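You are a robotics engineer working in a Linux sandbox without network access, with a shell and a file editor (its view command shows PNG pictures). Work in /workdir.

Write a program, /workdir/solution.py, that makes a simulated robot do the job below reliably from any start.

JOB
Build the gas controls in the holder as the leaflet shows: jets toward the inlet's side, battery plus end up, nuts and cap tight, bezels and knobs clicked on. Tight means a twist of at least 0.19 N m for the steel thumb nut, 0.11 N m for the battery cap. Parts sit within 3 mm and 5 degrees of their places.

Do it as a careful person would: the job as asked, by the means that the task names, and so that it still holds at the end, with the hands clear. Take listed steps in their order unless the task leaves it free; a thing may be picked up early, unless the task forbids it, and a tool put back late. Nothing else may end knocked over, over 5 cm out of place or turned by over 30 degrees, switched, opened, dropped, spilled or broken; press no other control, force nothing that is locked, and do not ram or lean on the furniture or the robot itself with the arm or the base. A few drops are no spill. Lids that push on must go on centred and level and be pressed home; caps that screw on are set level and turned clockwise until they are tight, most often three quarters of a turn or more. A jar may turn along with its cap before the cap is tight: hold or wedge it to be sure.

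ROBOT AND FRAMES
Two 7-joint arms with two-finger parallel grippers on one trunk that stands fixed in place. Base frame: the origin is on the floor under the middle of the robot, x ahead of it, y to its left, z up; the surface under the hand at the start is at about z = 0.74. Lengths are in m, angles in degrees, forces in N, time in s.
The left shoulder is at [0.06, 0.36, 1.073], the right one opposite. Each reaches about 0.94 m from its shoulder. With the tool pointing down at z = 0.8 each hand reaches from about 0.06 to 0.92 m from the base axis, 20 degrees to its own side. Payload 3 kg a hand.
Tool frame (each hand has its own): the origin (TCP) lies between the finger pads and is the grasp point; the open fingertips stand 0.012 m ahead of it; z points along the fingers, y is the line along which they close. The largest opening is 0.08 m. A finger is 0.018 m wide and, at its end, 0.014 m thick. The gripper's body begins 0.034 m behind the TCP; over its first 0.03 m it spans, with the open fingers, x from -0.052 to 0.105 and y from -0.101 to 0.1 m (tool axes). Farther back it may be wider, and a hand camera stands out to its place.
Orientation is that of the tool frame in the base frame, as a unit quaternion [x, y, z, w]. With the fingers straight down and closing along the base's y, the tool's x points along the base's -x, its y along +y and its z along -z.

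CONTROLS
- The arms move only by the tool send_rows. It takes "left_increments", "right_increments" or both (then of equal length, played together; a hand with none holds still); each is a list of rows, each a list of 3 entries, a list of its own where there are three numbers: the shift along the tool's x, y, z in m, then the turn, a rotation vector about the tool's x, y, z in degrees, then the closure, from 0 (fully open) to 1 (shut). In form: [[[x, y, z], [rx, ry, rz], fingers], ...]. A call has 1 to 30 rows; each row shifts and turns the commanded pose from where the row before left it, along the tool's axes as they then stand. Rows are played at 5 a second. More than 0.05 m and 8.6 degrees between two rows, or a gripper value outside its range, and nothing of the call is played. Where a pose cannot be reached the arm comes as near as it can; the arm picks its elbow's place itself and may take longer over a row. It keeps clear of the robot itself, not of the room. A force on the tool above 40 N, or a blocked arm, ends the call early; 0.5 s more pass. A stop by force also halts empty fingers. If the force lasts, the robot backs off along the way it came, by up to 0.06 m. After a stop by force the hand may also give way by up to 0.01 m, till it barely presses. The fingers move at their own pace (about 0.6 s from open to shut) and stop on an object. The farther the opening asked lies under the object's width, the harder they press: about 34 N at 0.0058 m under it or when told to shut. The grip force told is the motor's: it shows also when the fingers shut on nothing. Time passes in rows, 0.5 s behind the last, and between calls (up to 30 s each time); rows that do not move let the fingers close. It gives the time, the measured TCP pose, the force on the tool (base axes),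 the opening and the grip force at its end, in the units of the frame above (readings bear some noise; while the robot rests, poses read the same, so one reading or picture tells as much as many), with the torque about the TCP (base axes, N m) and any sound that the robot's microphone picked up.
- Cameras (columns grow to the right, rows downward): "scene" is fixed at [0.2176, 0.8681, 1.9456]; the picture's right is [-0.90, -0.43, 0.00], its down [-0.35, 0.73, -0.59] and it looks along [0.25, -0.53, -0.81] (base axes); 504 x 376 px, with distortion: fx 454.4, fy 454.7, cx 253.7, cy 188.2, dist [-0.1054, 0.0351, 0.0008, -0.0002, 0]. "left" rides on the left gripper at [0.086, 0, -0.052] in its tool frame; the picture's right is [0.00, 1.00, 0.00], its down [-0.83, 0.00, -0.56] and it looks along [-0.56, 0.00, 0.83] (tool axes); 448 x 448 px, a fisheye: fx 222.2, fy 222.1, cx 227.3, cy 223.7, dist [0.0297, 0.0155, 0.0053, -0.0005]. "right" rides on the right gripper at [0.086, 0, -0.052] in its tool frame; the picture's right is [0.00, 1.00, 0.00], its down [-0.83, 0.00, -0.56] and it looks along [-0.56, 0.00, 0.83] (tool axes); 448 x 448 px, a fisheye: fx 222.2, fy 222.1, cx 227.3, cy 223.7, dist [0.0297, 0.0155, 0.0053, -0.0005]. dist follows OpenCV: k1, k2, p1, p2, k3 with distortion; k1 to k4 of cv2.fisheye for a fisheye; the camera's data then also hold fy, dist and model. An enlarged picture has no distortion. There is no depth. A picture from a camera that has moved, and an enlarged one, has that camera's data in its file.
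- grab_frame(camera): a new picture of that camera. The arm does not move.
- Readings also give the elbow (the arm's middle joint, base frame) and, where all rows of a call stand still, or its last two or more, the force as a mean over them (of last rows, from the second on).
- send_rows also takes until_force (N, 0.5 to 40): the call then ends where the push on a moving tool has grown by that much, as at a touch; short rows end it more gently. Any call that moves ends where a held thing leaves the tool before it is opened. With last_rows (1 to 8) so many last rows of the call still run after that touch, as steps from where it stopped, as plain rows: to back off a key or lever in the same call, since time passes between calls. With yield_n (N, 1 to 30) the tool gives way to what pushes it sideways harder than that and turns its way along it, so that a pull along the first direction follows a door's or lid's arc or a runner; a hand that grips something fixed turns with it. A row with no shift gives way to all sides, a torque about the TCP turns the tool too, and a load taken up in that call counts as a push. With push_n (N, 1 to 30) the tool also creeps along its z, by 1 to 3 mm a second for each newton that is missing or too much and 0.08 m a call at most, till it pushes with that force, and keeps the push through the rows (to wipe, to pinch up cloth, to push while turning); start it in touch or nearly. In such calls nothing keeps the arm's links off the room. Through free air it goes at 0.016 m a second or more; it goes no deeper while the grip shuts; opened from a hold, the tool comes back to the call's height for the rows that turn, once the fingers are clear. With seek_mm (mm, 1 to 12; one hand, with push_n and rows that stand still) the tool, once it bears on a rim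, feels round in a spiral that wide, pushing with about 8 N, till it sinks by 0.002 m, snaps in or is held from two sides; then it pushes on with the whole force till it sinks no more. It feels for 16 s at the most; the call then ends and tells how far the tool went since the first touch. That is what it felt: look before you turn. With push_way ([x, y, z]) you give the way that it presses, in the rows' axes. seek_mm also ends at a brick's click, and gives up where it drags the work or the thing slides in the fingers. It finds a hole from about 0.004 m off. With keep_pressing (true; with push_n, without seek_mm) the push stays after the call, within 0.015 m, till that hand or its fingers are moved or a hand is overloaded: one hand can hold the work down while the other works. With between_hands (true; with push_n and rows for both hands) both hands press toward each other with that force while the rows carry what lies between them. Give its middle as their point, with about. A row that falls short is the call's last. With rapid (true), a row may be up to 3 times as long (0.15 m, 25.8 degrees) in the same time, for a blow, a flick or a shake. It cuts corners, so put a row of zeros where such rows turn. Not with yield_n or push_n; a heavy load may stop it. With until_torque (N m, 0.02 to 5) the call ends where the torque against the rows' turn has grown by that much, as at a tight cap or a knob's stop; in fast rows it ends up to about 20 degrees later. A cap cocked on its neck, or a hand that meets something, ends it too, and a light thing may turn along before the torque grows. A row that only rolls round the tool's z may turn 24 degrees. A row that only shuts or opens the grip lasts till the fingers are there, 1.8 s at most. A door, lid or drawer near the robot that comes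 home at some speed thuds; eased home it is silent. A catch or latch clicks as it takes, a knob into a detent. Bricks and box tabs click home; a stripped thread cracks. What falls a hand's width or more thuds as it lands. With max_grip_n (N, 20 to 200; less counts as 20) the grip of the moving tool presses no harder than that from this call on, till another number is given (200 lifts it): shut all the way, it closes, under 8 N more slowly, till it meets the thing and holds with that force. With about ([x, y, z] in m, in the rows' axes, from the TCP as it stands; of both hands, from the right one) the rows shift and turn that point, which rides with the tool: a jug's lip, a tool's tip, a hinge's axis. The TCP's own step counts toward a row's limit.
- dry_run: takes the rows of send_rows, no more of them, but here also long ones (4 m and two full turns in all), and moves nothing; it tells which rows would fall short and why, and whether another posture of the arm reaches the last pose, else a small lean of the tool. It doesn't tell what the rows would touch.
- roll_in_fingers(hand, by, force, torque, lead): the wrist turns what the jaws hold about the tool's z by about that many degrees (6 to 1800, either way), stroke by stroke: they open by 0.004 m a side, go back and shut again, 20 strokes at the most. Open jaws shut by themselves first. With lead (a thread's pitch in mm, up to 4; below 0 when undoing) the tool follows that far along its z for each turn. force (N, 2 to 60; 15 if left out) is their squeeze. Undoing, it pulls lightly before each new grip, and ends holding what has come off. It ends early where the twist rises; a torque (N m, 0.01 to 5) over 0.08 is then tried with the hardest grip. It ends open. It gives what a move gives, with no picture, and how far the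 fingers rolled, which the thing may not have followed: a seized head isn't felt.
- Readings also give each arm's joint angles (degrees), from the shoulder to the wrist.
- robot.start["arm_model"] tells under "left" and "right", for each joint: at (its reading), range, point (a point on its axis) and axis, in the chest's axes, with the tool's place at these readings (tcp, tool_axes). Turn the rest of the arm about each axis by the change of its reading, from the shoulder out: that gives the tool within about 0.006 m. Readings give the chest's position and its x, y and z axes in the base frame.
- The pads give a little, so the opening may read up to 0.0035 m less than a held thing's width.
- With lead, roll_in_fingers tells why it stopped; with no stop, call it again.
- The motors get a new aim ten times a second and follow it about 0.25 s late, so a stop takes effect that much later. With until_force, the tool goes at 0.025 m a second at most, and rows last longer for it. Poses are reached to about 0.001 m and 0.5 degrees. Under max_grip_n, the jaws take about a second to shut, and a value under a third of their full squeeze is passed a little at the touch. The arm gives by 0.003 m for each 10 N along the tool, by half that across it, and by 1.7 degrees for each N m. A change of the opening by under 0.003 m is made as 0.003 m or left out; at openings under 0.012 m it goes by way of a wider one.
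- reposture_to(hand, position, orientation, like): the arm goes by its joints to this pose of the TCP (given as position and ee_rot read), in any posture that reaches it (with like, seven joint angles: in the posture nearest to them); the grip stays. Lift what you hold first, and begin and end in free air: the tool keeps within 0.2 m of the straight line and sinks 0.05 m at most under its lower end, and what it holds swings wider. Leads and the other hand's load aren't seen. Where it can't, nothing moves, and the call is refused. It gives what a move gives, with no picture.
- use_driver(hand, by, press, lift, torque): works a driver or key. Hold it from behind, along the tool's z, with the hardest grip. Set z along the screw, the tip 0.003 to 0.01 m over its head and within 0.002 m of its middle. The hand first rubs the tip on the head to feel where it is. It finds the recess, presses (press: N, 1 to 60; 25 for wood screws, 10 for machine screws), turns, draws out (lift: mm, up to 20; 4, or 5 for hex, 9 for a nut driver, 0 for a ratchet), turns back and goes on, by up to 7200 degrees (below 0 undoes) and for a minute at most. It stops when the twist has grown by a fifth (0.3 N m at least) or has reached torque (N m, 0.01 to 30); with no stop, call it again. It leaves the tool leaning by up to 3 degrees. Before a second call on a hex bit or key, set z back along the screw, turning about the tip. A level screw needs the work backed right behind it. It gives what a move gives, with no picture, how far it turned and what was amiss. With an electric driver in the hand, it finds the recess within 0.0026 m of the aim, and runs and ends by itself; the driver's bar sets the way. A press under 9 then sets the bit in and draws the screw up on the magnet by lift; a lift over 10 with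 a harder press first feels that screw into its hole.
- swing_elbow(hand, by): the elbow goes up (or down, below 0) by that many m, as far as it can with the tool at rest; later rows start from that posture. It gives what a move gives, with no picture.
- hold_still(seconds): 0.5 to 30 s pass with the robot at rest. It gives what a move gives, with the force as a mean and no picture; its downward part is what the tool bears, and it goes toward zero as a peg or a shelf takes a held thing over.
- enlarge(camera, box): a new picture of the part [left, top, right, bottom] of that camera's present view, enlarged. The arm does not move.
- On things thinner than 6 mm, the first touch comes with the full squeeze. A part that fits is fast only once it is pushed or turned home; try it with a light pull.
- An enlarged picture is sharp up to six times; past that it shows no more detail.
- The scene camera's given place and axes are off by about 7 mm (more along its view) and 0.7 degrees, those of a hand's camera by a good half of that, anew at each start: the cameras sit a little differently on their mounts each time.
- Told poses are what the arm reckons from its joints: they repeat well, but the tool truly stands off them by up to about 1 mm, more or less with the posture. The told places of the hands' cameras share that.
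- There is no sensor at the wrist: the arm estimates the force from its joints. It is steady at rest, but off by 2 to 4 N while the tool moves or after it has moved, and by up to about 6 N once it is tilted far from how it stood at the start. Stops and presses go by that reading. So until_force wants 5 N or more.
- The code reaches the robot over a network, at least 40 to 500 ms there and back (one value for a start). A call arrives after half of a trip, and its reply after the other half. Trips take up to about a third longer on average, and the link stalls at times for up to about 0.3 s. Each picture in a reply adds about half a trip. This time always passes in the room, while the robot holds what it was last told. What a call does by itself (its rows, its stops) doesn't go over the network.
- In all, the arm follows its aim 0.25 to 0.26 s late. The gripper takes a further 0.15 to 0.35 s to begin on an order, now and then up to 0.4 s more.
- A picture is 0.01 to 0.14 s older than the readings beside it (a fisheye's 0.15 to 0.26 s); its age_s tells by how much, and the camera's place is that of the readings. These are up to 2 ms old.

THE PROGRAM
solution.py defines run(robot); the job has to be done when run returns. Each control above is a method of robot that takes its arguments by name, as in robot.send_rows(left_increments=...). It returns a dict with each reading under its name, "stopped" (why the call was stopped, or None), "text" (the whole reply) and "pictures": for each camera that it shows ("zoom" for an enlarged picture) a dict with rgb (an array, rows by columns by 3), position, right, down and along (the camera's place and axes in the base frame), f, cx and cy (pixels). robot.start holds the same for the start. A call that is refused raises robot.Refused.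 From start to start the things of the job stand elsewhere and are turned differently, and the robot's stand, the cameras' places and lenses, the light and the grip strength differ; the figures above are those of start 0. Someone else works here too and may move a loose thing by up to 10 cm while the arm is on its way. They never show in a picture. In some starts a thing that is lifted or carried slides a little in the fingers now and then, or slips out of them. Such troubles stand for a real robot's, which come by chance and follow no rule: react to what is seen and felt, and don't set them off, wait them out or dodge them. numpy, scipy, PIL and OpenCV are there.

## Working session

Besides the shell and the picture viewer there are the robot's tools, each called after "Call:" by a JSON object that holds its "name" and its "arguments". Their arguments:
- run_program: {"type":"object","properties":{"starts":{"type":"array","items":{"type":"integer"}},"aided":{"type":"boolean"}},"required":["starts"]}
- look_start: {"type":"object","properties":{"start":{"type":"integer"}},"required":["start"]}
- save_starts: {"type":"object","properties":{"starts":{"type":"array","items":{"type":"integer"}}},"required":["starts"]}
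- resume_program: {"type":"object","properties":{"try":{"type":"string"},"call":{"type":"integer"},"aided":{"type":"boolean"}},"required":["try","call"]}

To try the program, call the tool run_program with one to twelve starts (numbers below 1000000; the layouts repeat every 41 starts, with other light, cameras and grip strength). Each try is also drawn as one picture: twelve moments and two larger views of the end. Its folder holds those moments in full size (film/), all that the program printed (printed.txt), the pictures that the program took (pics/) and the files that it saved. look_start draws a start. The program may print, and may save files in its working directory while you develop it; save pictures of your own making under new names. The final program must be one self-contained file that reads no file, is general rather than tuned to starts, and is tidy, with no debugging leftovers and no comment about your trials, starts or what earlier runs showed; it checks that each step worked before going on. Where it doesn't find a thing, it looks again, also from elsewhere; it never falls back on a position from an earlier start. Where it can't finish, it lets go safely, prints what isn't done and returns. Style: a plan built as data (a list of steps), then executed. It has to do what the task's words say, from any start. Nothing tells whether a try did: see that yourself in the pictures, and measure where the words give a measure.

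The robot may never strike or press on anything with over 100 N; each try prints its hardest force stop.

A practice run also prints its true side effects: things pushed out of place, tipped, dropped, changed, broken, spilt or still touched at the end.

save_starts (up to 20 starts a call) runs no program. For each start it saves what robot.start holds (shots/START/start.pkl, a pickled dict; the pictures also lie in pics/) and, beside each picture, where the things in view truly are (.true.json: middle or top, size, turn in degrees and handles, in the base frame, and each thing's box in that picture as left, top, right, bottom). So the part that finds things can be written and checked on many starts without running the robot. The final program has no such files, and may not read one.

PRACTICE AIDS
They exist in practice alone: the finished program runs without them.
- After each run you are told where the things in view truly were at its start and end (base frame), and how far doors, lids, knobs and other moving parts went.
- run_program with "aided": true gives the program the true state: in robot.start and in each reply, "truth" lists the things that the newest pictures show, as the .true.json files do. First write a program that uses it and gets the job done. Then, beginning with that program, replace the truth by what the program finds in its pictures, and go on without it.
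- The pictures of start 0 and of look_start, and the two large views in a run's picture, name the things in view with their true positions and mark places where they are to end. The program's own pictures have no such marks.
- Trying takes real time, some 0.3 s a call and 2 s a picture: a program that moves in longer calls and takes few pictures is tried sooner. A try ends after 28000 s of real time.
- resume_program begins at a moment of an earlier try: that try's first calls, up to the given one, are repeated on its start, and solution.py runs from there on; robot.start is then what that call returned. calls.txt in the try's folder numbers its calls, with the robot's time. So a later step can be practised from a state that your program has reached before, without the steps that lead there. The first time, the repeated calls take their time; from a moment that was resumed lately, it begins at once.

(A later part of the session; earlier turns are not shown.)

```bash
cd /workdir && wc -l src/*.py && cat src/35_search.py
```

```text
   226 src/10_geometry.py
   214 src/20_models.py
   184 src/30_vision.py
   274 src/35_search.py
   252 src/40_arm.py
   466 src/50_planning.py
   198 src/60_bench.py
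   285 src/70_skills.py
   290 src/80_build.py
  2389 total


# ---------------------------------------------------------------- finding things whose pose isn't known

DIRECTIONS = 8
SPOT_HEIGHT = 0.012

# The kinds that look much the same after half a turn about this axis.
HALF_TURNS = {MANIFOLD: "z", STRIP: "z", VALVE: "z", NUT: "x", CAP: "x", BEZEL: "x"}


def edge_cells(points, tangents, centre, cell):
    """The direction, row and column of level edges in a grid whose cell (0, 0) lies at centre."""
    direction = np.round(np.arctan2(tangents[:, 1], tangents[:, 0]) / np.pi * DIRECTIONS).astype(int) % DIRECTIONS
    return direction, *np.round((points[:, :2] - centre[:2]) / cell).astype(int).T


def fresh_edges(view, things, floor=TABLE):
    """The view's edges that belong to none of the things. Boards, and things under the floor, may carry new ones."""
    known = np.zeros(view.rgb.shape[:2], np.uint8)
    for shape, at in [(thing.shape, thing.at) for thing in things] + view.blockers:
        for corners, _ in shape.solids:
            solid = apply(at, corners)
            if solid[:, 2].max() > floor + 3 * MM and (apply(inverse(view.camera), solid)[:, 2] > 0.005).all():
                hull = cv2.convexHull(np.clip(view.project(solid), -9999, 9999).astype(np.int32))
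                is_board = shape.paints[0] == "wood" and np.ptp(corners[:, 0]) > 0.15
                cv2.drawContours(known, [hull], 0, 1, 1 if is_board else -1)
        u, v = view.project(view.outline(shape, at, 1, things if floor > TABLE + MM else ())[0]).astype(int).T
        known[v, u] = 1
    uv, tangents, steepness = view.edges
    away = cv2.distanceTransform(1 - known, cv2.DIST_L2, 3)[uv[:, 1], uv[:, 0]] > 2 + 1.5 * MM * view.scale
    return uv[away], tangents[away], steepness[away]


def edge_grid(views, things, centre, cell, half, floor=TABLE):
    """For each direction, how near the cells of a level grid round centre are to such a fresh edge."""
    grid = np.zeros((DIRECTIONS, 2 * half + 1, 2 * half + 1), np.float32)
    for view in views:
        uv, tangents, steepness = fresh_edges(view, things, floor)
        points = view.on_level(uv, centre[2])
        direction, i, j = edge_cells(points, view.on_level(uv + tangents, centre[2]) - points, centre, cell)
        inside = (np.abs(i) <= half) & (np.abs(j) <= half)
        strength = steepness / (steepness + 3)
        np.maximum.at(grid, (direction[inside], i[inside] + half, j[inside] + half), strength[inside])
    grid = np.maximum(grid, 0.7 * np.maximum(np.roll(grid, 1, 0), np.roll(grid, -1, 0)))
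    grid = np.maximum(grid, 0.8 * ndimage.maximum_filter(grid, (1, 3, 3)))
    return grid - ndimage.gaussian_filter(grid.mean(0), 2)


def correlate(grid, cells, reach):
    """How well edge cells lie on the grid's edges, summed, for each shift by up to reach cells."""
    direction, i, j = cells
    windows = sliding_window_view(grid, (2 * reach + 1, 2 * reach + 1), axis=(1, 2))
    half = windows.shape[1] // 2
    inside = (np.abs(i) <= half) & (np.abs(j) <= half)
    return windows[direction[inside], i[inside] + half, j[inside] + half].sum(0)


def overlap(view, grid, points, tangents, centre, cell, reach):
    """How well edge points, as the view shows them, lie on its grid's edges, for each shift by up to reach cells."""
    level, onward = (view.on_level(view.project(p), centre[2]) for p in (points, points + 0.1 * MM * tangents))
    return correlate(grid, edge_cells(level, onward - level, centre, cell), reach)


def seen_shift(view, points, tangents, reach=24):
    """The level shift, of up to reach mm, that brings edge points best onto the view's edges."""
    centre = points.mean(0)
    scores = overlap(view, edge_grid([view], [], centre, MM, reach + 70), points, tangents, centre, MM, reach)
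    return np.append(np.subtract(peaks(scores, 1, 0)[0], reach), 0) * MM


def fit_mount(shape, at, views):
    """How a camera sits on its mount, from pictures of a level, fixed shape. Gives that, the pose and the support."""
    mount, support = np.eye(4), 0.0
    for stage, width in enumerate(np.repeat((3, 2, 1.5, 1, 0.7, 0.5, 0.35, 0.25), 3)):
        rows, offsets, weights = [], [], []
        for view in views:
            view.camera = view.told @ mount
            points, tangents = view.outline(shape, at)
            if len(points):
                ways, offset, weight = view.misfit(points, tangents, width)
                if stage < 3:
                    offset, weight = ways @ seen_shift(view, points[::3], tangents[::3]), np.full(len(ways), 0.1)
                axes = view.camera[:3, :3]
                rows.append(np.c_[ways, np.cross(points - at[:3, 3], ways)[:, 2],
                                  -ways @ axes, -np.cross(points - view.eye, ways) @ axes])
                offsets.append(offset)
                weights.append(weight)
        if not rows:
            break
        rows, offsets, weights = np.vstack(rows), np.concatenate(offsets), np.concatenate(weights)
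        damping = np.diag([1, 1, 1, 0.01, 1, 1, 1, 0.04, 0.04, 0.04])
        step = np.linalg.solve(rows.T * weights @ rows + damping, rows.T * weights @ offsets)
        at = about(at[:3, 3], nudge([*step[:3], 0, 0, step[3]])) @ at
        mount, support = mount @ nudge(step[4:]), float(weights.mean())
    return mount, at, support


@dataclass
class Match:
    thing: Thing
    support: float = 0.0
    likeness: float = 0.0
    length: float = 0.0

    @property
    def good(self):
        return self.support > 0.36 and self.likeness > 0.55

    @property
    def score(self):
        return (self.support - 0.2) * self.likeness * self.length ** 0.25


def look_alikes(thing):
    """Other poses that a fit may have mistaken for this one: turned half round, or upright under the same top."""
    if thing.kind in HALF_TURNS:
        yield thing.at @ about(thing.shape.middle * UP, turn(HALF_TURNS[thing.kind], 180))
    if thing.kind in SMALL_PARTS and 4 < thing.tilt < 30:
        yield about(apply(thing.at, thing.shape.high * UP), swing(thing.at[:3, 2], UP)) @ thing.at


def judge(kind, guess, views, blockers, widths, free=EVERY_WAY):
    """Fit a kind from a guess, and from the poses that look alike, and tell how well it explains the pictures."""
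    def fitted(start, stages):
        at, support = fit(kind.shape, start, views, stages, free, blockers, every=2)
        length = kind.shape.spacing * sum(len(view.outline(kind.shape, at, 1, blockers)[0]) for view in views)
        return Match(Thing(kind, at), support, likeness(kind.shape, at, views, blockers), length)

    match = fitted(guess, widths)
    if kind is KNOB:
        spins = [match.thing.at @ turn("z", spin) for spin in range(0, 360, 8)]
        best = max(spins, key=lambda spun: found_length(POINTER, spun, views, 0.6, [Thing(kind, spun), *blockers]))
        return fitted(best, (0.8, widths[-1]))
    for rival in [fitted(at, np.add((0.9, 0.4, 0), widths[-1])) for at in look_alikes(match.thing)]:
        if rival.good and rival.score > 1.1 * match.score:
            match = rival
    return match


def levelled(thing, views, blockers):
    """A thing that seems all but level, fitted as level if the pictures bear that out, and not sunk into its base."""
    axis, up = thing.at[:3, 2], UP * np.sign(thing.at[2, 2])
    if angle_between(axis, up) > 8:
        return thing
    (at, support), (_, askew) = (fit(thing.shape, at, views, WIDTHS[-3:], (0, 1, 2, 5), blockers)
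                                 for at in (about(thing.middle, swing(axis, up)) @ thing.at, thing.at))
    if support < 0.88 * askew and angle_between(axis, up) > 1.5:
        return thing
    raised = [Thing(thing.kind, shift(0, 0, by * MM) @ at) for by in np.arange(0, 4, 0.5)]
    return next((t for t in raised if clearance(t.corners, blockers) > -0.8 * MM), raised[0])


def plausible(match, views, things):
    """Whether a thing has room to be where it seems, and has its edges found in every direction, not along one line.

    Shapes have no holes, so a thing that is seen clearly may overlap more with what it sits on.
    """
    thing = match.thing
    inner = apply(thing.at, 0.7 * thing.shape.skin + 0.3 * thing.shape.middle)
    buried = [inner[:, 2] < TABLE - MM] + [other.shape.depth(apply(inverse(other.at), inner)) < 0 for other in things]
    twice = any(other.kind is thing.kind and np.linalg.norm(other.middle - thing.middle) < 0.02 for other in things)
    weakest = 0.0
    for view in views:
        points, tangents = view.outline(thing.shape, thing.at, 1, things)
        if len(points) > 10:
            normals, trust = view.normals(points, tangents)[1], view.misfit(points, tangents, 0.5)[2]
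            shares = np.linalg.solve(normals.T @ normals + 0.01 * np.eye(2), normals.T * trust @ normals)
            weakest += np.linalg.eigvals(shares).real.min() / len(views)
    return np.any(buried, axis=0).mean() < (0.35 if match.support > 0.55 else 0.15) and not twice and weakest > 0.25


def found_length(shape, at, views, width, blockers):
    outlines = [(view, *view.outline(shape, at, 1, blockers)) for view in views]
    return sum((view.misfit(p, t, width)[2] - 0.2).sum() for view, p, t in outlines if len(p))


def find_flat(kind, level, guess, reach, turns, views, blockers):
    """Look for a large thing on the table by the edges of its face at level, near a guess and turned from it."""
    shape, cell = kind.shape, 3 * MM
    face = np.flatnonzero(np.abs(shape.points[:, 2] - level) < 2 * MM)
    face = face[::max(1, len(face) // 120)]
    centre, reach = guess[:3, 3] + level * UP, int(reach / cell)
    half = reach + int(np.linalg.norm(shape.points[face], axis=1).max() / cell) + 2
    grid = edge_grid(views, blockers, centre, cell, half)
    guesses = []
    for at in [guess @ turn("z", by) for by in turns]:
        cells = edge_cells(apply(at, shape.points[face]), shape.tangents[face] @ at[:3, :3].T, centre, cell)
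        scores = correlate(grid, cells, reach)
        for i, j in peaks(scores, 3, 4):
            guesses.append((scores[i, j], shift((i - reach) * cell, (j - reach) * cell) @ at))
    apart = []
    for _, at in sorted(guesses, key=lambda g: -g[0]):
        if len(apart) < 30 and all(distance(at, other) > 8 * MM or angle_apart(at, other) > 5 for other in apart):
            apart.append(at)
    guesses = sorted(apart, key=lambda at: -likeness(shape, at, views))[:5] + apart[:5]
    return max((judge(kind, at, views, blockers, (4, 2, 1), ON_LEVEL) for at in guesses), key=lambda match: match.score)


def peaks(scores, count, apart):
    """The places of the highest scores that lie apart."""
    scores, places = scores.copy(), []
    for _ in range(count):
        i, j = np.unravel_index(scores.argmax(), scores.shape)
        places.append((i, j))
        scores[max(i - apart, 0):i + apart + 1, max(j - apart, 0):j + apart + 1] = -np.inf
    return places


def attitudes(kind):
    """The ways in which a part may be lying."""
    if kind in (MANIFOLD, STRIP):
        return [turn("z", spin) @ turn("y", pitch) @ turn("x", roll)
                for spin in range(0, 360, 3) for pitch in (-10, -5, 0, 5, 10)
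                for roll in ((0, 90, -90, -112) if kind is MANIFOLD else (0, -20, 20))]
    if kind is VALVE:
        rests = [np.eye(4), turn("y", 90), turn("y", -90), turn("x", 90), turn("x", -41)]
        return [turn("z", spin) @ rest for rest in rests for spin in range(0, 360, 15)]
    tilts = np.arange(0, 91 if kind is SPACER else 181, 22.5)
    return [turn("z", spin) @ turn("y", tilt) for tilt in tilts
            for spin in np.linspace(0, 360, max(1, round(16 * np.sin(np.radians(tilt)))), endpoint=False)]


def identify(spot, views, things, kinds, size=1):
    """The part of one of the kinds that lies near a spot, a little over its floor, which the first view shows, or None.

    size tells how many times wider and coarser than for a small part the search is.
    """
    cell, reach, floor, stride = 1.3 * MM * size, 24, spot[2] - SPOT_HEIGHT, 3 * MM * size
    things = [t for t in things if t.shape.depth(apply(inverse(t.at), spot[None]))[0] < 0.09 * size]
    grids = [edge_grid([view], things, spot, cell, reach + 60, floor) for view in views]
    column = spot + np.outer(np.arange(0, 0.12, stride), UP)
    tops = [np.flatnonzero(t.shape.depth(apply(inverse(t.at), column)) < 0.02 * size).max(initial=0) for t in things]
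    rises = np.arange(max([1, *tops]) + 1) * stride
    slants = [(view.eye - spot)[:2] / (view.eye - spot)[2] for view in views]
    matches = []
    for kind in kinds:
        guesses = []
        for attitude in attitudes(kind):
            at = pose(spot - apply(attitude, kind.shape.middle)) @ attitude
            at[2, 3] += floor - apply(at, kind.shape.corners)[:, 2].min()
            scores, count = 0.0, 1
            for view, grid, slant in zip(views, grids, slants):
                points, tangents = kind.shape.edges_from(apply(inverse(at), view.eye), 3)
                seen = overlap(view, grid, apply(at, points), tangents @ at[:3, :3].T, spot, cell, reach)
                slides = np.round(np.outer(rises, slant - slants[0]) / cell).astype(int)
                scores = scores + np.array([np.roll(seen, slide, (0, 1)) for slide in slides])
                count += len(points)
            k, i, j = np.unravel_index(scores.argmax(), scores.shape)
            by = (np.array([i, j]) - reach) * cell + rises[k] * slants[0]
            guesses.append((scores.max() / count, shift(*by, rises[k]) @ at))
        guesses = [at for _, at in sorted(guesses, key=lambda g: -g[0])[:12]]
        rough = [at for at in guesses if likeness(kind.shape, at, views, things) > 0.45][:5]
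        rough = [fit(kind.shape, at, views, np.multiply((2, 1.2, 0.6), size), blockers=things, every=2) for at in rough]
        rough.sort(key=lambda found: -found[1])
        matches += [judge(kind, at, views, things, np.multiply((0.6, 0.35), size)) for at, _ in rough[:2]]
    trace("identify", spot, views, matches, things) if floor > TABLE + MM or size > 1 else None
    matches = [match for match in matches if match.good and plausible(match, views, things)]
    return levelled(max(matches, key=lambda match: match.score).thing, views, things) if matches else None


def unexplained(view, things, holder, least):
    """The spots on the holder's table where the view has fresh edges that run in all directions."""
    uv, tangents, steepness = fresh_edges(view, things)
    contrast = (steepness / (sample(view.smooth, uv).mean(1) + 30)) ** 2
    x, y, _ = apply(inverse(holder), view.on_level(uv, TABLE + SPOT_HEIGHT)).T
    weights = contrast / (contrast + 0.04 ** 2) * ((np.abs(x) < 0.585) & (y > -0.32) & (y < 0.42)) * view.scale * MM
    spread = np.zeros(view.rgb.shape, np.float32)
    spread[uv[:, 1], uv[:, 0]] = weights[:, None] * tangents[:, (0, 0, 1)] * tangents[:, (0, 1, 1)]
    xx, xy, yy = cv2.split(cv2.GaussianBlur(spread, (0, 0), 0.015 * view.scale, borderType=cv2.BORDER_CONSTANT))
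    density = (xx + yy) / 2 - np.hypot((xx - yy) / 2, xy)
    density[density < ndimage.maximum_filter(density, 5)] = 0
    places = [(u, v) for v, u in peaks(density, 12, int(0.02 * view.scale)) if density[v, u] > least]
    return [view.on_level(place, TABLE + SPOT_HEIGHT) for place in places]
```

```bash
cd /workdir && cat src/40_arm.py
```

```text
# ---------------------------------------------------------------- an arm with its hand and camera

DOWN = turn("y", 180)
CAMERA = shift(0.0864, 0, -0.052) @ turn("z", 90) @ turn("x", -34.21)
OPEN = 0.08


class Trouble(Exception):
    """A step did not go as planned."""


class Blocked(Trouble):
    """A hand could not get where it was to go."""


def twist_and_swing(t):
    """A tool's orientation as a turn about the vertical (degrees) and then a lean (rotation vector)."""
    lean = swing(-UP, t[:3, 2])
    return heading(-(lean[:3, :3].T @ t[:3, 0])), rotation_vector(lean)


def upright(tool):
    """A tool's pose without its lean."""
    return pose(tool[:3, 3]) @ turn("z", twist_and_swing(tool)[0]) @ DOWN


class Kinematics:
    """The arm's joints, for judging many poses at once."""

    def __init__(self, start, hand):
        model = start["arm_model"][hand]
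        chest = pose(start["chest position"], np.array(start["chest axes"]).T)
        self.zero = np.radians(model["at"])
        self.limits = np.radians(model["range"])
        self.points = apply(chest, model["point"])
        self.axes = unit(np.array(model["axis"]) @ chest[:3, :3].T)
        self.tool = chest @ pose(model["tcp"], np.array(model["tool_axes"]).T)
        self.shoulder = self.points[0]
        self.side = self.axes[0, 2]

    def forward(self, q):
        """Tool poses, and each joint's point and axis, for joint angles q (n, 7)."""
        t = np.tile(np.eye(4), (len(q), 1, 1))
        points, axes = [], []
        for j in range(7):
            points.append(t[:, :3, :3] @ self.points[j] + t[:, :3, 3])
            axes.append(t[:, :3, :3] @ self.axes[j])
            step = np.tile(np.eye(4), (len(q), 1, 1))
            step[:, :3, :3] = Rotation.from_rotvec(np.outer(q[:, j] - self.zero[j], self.axes[j])).as_matrix()
            step[:, :3, 3] = self.points[j] - step[:, :3, :3] @ self.points[j]
            t = t @ step
        return t @ self.tool, np.stack(points, 1), np.stack(axes, 1)

    def solve(self, goals):
        """Elbow-up joint angles for the poses, and whether they reach them in range and with a bent wrist."""
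        goals = np.asarray(goals)
        out = goals[:, :3, 3] - self.shoulder
        q = np.tile(np.radians([0, 10, 0, 105, 0, 65, 0.0]), (len(goals), 1))
        q[:, 0] = self.side * np.arctan2(out[:, 1], out[:, 0])
        q[:, 4] = 1.4 * self.side * np.cross(unit(out * (1, 1, 0)), goals[:, :3, 2])[:, 2]
        twist = np.arctan2(-goals[:, 1, 0] - goals[:, 0, 1], goals[:, 1, 1] - goals[:, 0, 0])
        q[:, 6] = q[:, 0] + self.side * twist - 0.7 * q[:, 4]
        rest = np.array([0, 0, 0.3, 0, 0, 0, 0])
        for _ in range(24):
            t, points, axes = self.forward(q)
            turns = Rotation.from_matrix(goals[:, :3, :3] @ t[:, :3, :3].transpose(0, 2, 1)).as_rotvec()
            error = np.c_[goals[:, :3, 3] - t[:, :3, 3], 0.3 * turns]
            if np.abs(error).max() < 0.2 * MM:
                break
            jacobian = np.concatenate([np.cross(axes, t[:, None, :3, 3] - points), 0.3 * axes], 2)
            normal = jacobian @ jacobian.transpose(0, 2, 1) + np.diag(1e-4 + rest ** 2)
            step = np.linalg.solve(normal, jacobian @ error[..., None] - (rest ** 2 * q)[..., None])[..., 0]
            q = q + step / np.maximum(np.abs(step).max(1, keepdims=True) / 0.5, 1)
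            q[:, 3] = np.maximum(q[:, 3], np.radians(31))
        middle = self.limits[6].mean()
        q[:, 6] = (q[:, 6] - middle + np.pi) % (2 * np.pi) - np.pi + middle
        inside = ((q > self.limits[:, 0] + 0.06) & (q < self.limits[:, 1] - 0.06)).all(1)
        inside &= (q[:, 5] > np.radians(8)) & (np.abs(q[:, 4]) < np.radians(110))
        clear_of_trunk = (goals[:, 0] @ CAMERA[:, 3] > 0.26) & (goals[:, 0, 3] > 0.26)
        return q, inside & clear_of_trunk & (np.linalg.norm(error, axis=1) < 0.5 * MM)

    def room_to_screw(self, tool):
        """A measure of how far the wrist can turn clockwise from a pose."""
        q, reached = self.solve([tool])
        return -self.side * q[0, 6] if reached[0] else -np.inf

    def wrist_room(self, q, things):
        """How far the housing of the wrist's bend keeps from the table and the things, in the worst posture."""
        _, points, axes = self.forward(q)
        core = np.vstack([points[:, 5] + along * axes[:, 5] for along in (-0.01, 0.035, 0.078)])
        near = [thing.skin for thing in things if thing.shape.depth(apply(inverse(thing.at), core)).min() < 0.09]
        return min([core[:, 2].min() - TABLE] + [cdist(core, skin).min() for skin in near]) - 0.055


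class Arm:
    """Moves one hand, keeps track of its commanded pose and of what it holds, and takes its pictures."""

    def __init__(self, robot, hand):
        self.robot, self.hand = robot, hand
        self.kinematics = Kinematics(robot.start, hand)
        self.lens = robot.start["pictures"][hand]
        self.mount, self.grey = np.eye(4), np.median(self.lens["rgb"], axis=(0, 1))
        self.aim = View(self.lens).told @ inverse(CAMERA)
        self.reply, self.bias = robot.start, np.zeros(3)
        self.opening = OPEN
        self.held, self.sounds, self.mishaps = None, "", []
        self.rest = pose((0.56, np.sign(self.kinematics.shoulder[1]) * 0.76, 1.08)) @ DOWN

    def read(self, name):
        return np.array(self.reply[f"{self.hand}_{name}"], float)

    @property
    def measured(self):
        return pose(self.read("position") + self.bias, Rotation.from_quat(self.read("ee_rot")).as_matrix())

    @property
    def gap(self):
        return float(self.read("finger_gap"))

    @property
    def twist(self):
        """How far the upper arm is turned about itself from its usual posture, in degrees."""
        return abs(self.read("joint angles")[2])

    @contextmanager
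    def working_at(self, tool):
        """Count it against a pose if the hand is blocked meanwhile, so that later plans shun it."""
        try:
            yield
        except Blocked:
            self.mishaps.append(tool)
            raise

    def call(self, control, **arguments):
        try:
            return getattr(self.robot, control)(**arguments)
        except self.robot.Refused as refusal:
            raise Trouble(f"{control} was refused: {refusal}") from refusal

    def reaches(self, poses):
        return self.kinematics.solve(poses)[1]

    def rows(self, poses):
        rows, last = [], self.aim
        for t in poses:
            step = inverse(last) @ t
            closure = float(np.clip(1 - self.opening / OPEN, 0, 1))
            rows.append([step[:3, 3].tolist(), np.degrees(rotation_vector(step)).tolist(), closure])
            last = t
        return {f"{self.hand}_increments": rows}

    def follow(self, poses, **options):
        """Play the poses as rows. Gives the reason of a stop, or None."""
        for first in range(0, len(poses), 30):
            batch = poses[first:first + 30]
            self.reply = self.call("send_rows", **self.rows(batch), **options)
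            self.aim = batch[-1]
            self.sounds += self.reply.get("heard") or ""
            if self.reply["stopped"] or "push_n" in options or "is now the measured" in self.reply["text"]:
                self.aim = self.measured
            if self.reply["stopped"]:
                return self.reply["stopped"]
        return None

    def command(self, control, **options):
        """Run one of the robot's own motions."""
        self.reply = self.call(control, hand=self.hand, **options)
        self.aim = self.measured

    def reposture(self, goal):
        """Go to a pose by the joints, so as to stand there in the usual posture."""
        self.command("reposture_to", position=goal[:3, 3].tolist(),
                     orientation=Rotation.from_matrix(goal[:3, :3]).as_quat().tolist(),
                     like=np.degrees(self.kinematics.solve([goal])[0][0]).tolist())

    def path(self, goals, step=0.04, degrees=8.0):
        """Poses from the commanded one through the goals, turning the way round that the wrist allows."""
        q, _ = self.kinematics.solve([self.aim, *goals])
        q[0] = np.radians(self.read("joint angles"))
        wrist = np.degrees(q[:, 0] - q[:, 6]) * self.kinematics.side
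        poses = []
        for a, b, expected in zip([self.aim, *goals], goals, np.diff(wrist)):
            (twist, lean), (twist_b, lean_b) = twist_and_swing(a), twist_and_swing(b)
            by = wrap(twist_b - twist)
            by = expected + wrap(by - expected) if abs(by) > 15 or abs(expected) > 270 else by
            sweep = abs(by) + np.degrees(np.linalg.norm(lean_b - lean))
            count = int(max(1, np.ceil(distance(a, b) / step), np.ceil(sweep / degrees)))
            for k in np.arange(1, count + 1) / count:
                leaning = pose(a[:3, 3] + k * (b[:3, 3] - a[:3, 3]), cv2.Rodrigues(lean + k * (lean_b - lean))[0])
                poses.append(leaning @ turn("z", twist + k * by) @ DOWN)
        return poses

    def move(self, *goals, step=0.04):
        """Go through the goals in free air, and come to rest at the last."""
        for way in (goals, goals[-1:]):
            stopped = self.follow(self.path(way, step) + [goals[-1]] * 3)
            if not stopped and distance(self.measured, goals[-1]) < 3 * MM:
                return
            self.aim = self.measured
            if stopped:
                break
        if stopped and "left the tool" in stopped:
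            raise Trouble(f"it slipped out of the {self.hand} hand")
        raise Blocked(f"the {self.hand} hand did not get there ({stopped or 'out of reach'})")

    def home_in(self, goal, way):
        """Come to a pose along a direction, in ever shorter legs, each of which makes up for the error of the last."""
        for left in (9, 5, 2, 0):
            leg = pose(-way * left * MM) @ goal
            if self.follow(self.path([leg], 4 * MM) + [leg], until_force=9) or "leant on" in self.reply["text"]:
                raise Blocked(f"the {self.hand} hand met something")
            if left:
                self.aim = self.measured

    def press(self, depth, force, step=1.5 * MM):
        """Go down by depth at most, till the push has grown by force. Tells whether it did."""
        count = int(np.ceil(depth / step))
        poses = [shift(0, 0, -depth * k / count) @ self.aim for k in range(1, count + 1)]
        return bool(self.follow(poses, until_force=force))

    def bear_down(self, poses, force, **options):
        """Keep pushing down with a force while the poses are played."""
        return self.follow(poses, push_n=force, push_way=(-UP @ self.aim[:3, :3]).tolist(), **options)

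    def seek(self):
        """Press down and feel round for a hole. Tells whether one was felt."""
        return bool(self.bear_down([self.aim] * 5, 10, seek_mm=3))

    def set_opening(self, opening):
        self.opening = opening
        self.follow([self.aim] * 5)

    def faces(self, point):
        return angle_between(apply(inverse(self.aim @ CAMERA), point), UP) < 56

    def look(self, point, half):
        """An enlarged picture that spans half metres to each side of the point."""
        local = apply(inverse(self.aim @ CAMERA @ self.mount), point)
        flat = (local[:2] + [[-half, 0], [half, 0]]) / max(local[2], 0.02)
        reach = np.maximum(np.linalg.norm(flat, axis=1, keepdims=True), 1e-9)
        angle = np.arctan(reach)
        bent = angle * np.polyval([*self.lens["dist"][::-1], 1], angle ** 2)
        (left, a), (right, b) = flat / reach * bent * self.lens["f"] + (self.lens["cx"], self.lens["cy"])
        left, row = np.clip([left, (a + b) / 2 - 8], 0, self.lens["rgb"].shape[0] - 41)
        box = [left, row, np.clip(right, left + 40, self.lens["rgb"].shape[1] - 1), row + 16]
        picture = self.call("enlarge", camera=self.hand, box=list(map(float, box)))["pictures"]["zoom"]
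        view = View(picture, self.mount, self.grey)
        view.blockers = gripper(view.tool, max(self.gap, self.held.width if self.held else 0))
        self.bias += 0.15 * (view.tool - self.measured)[:3, 3]
        return view
```

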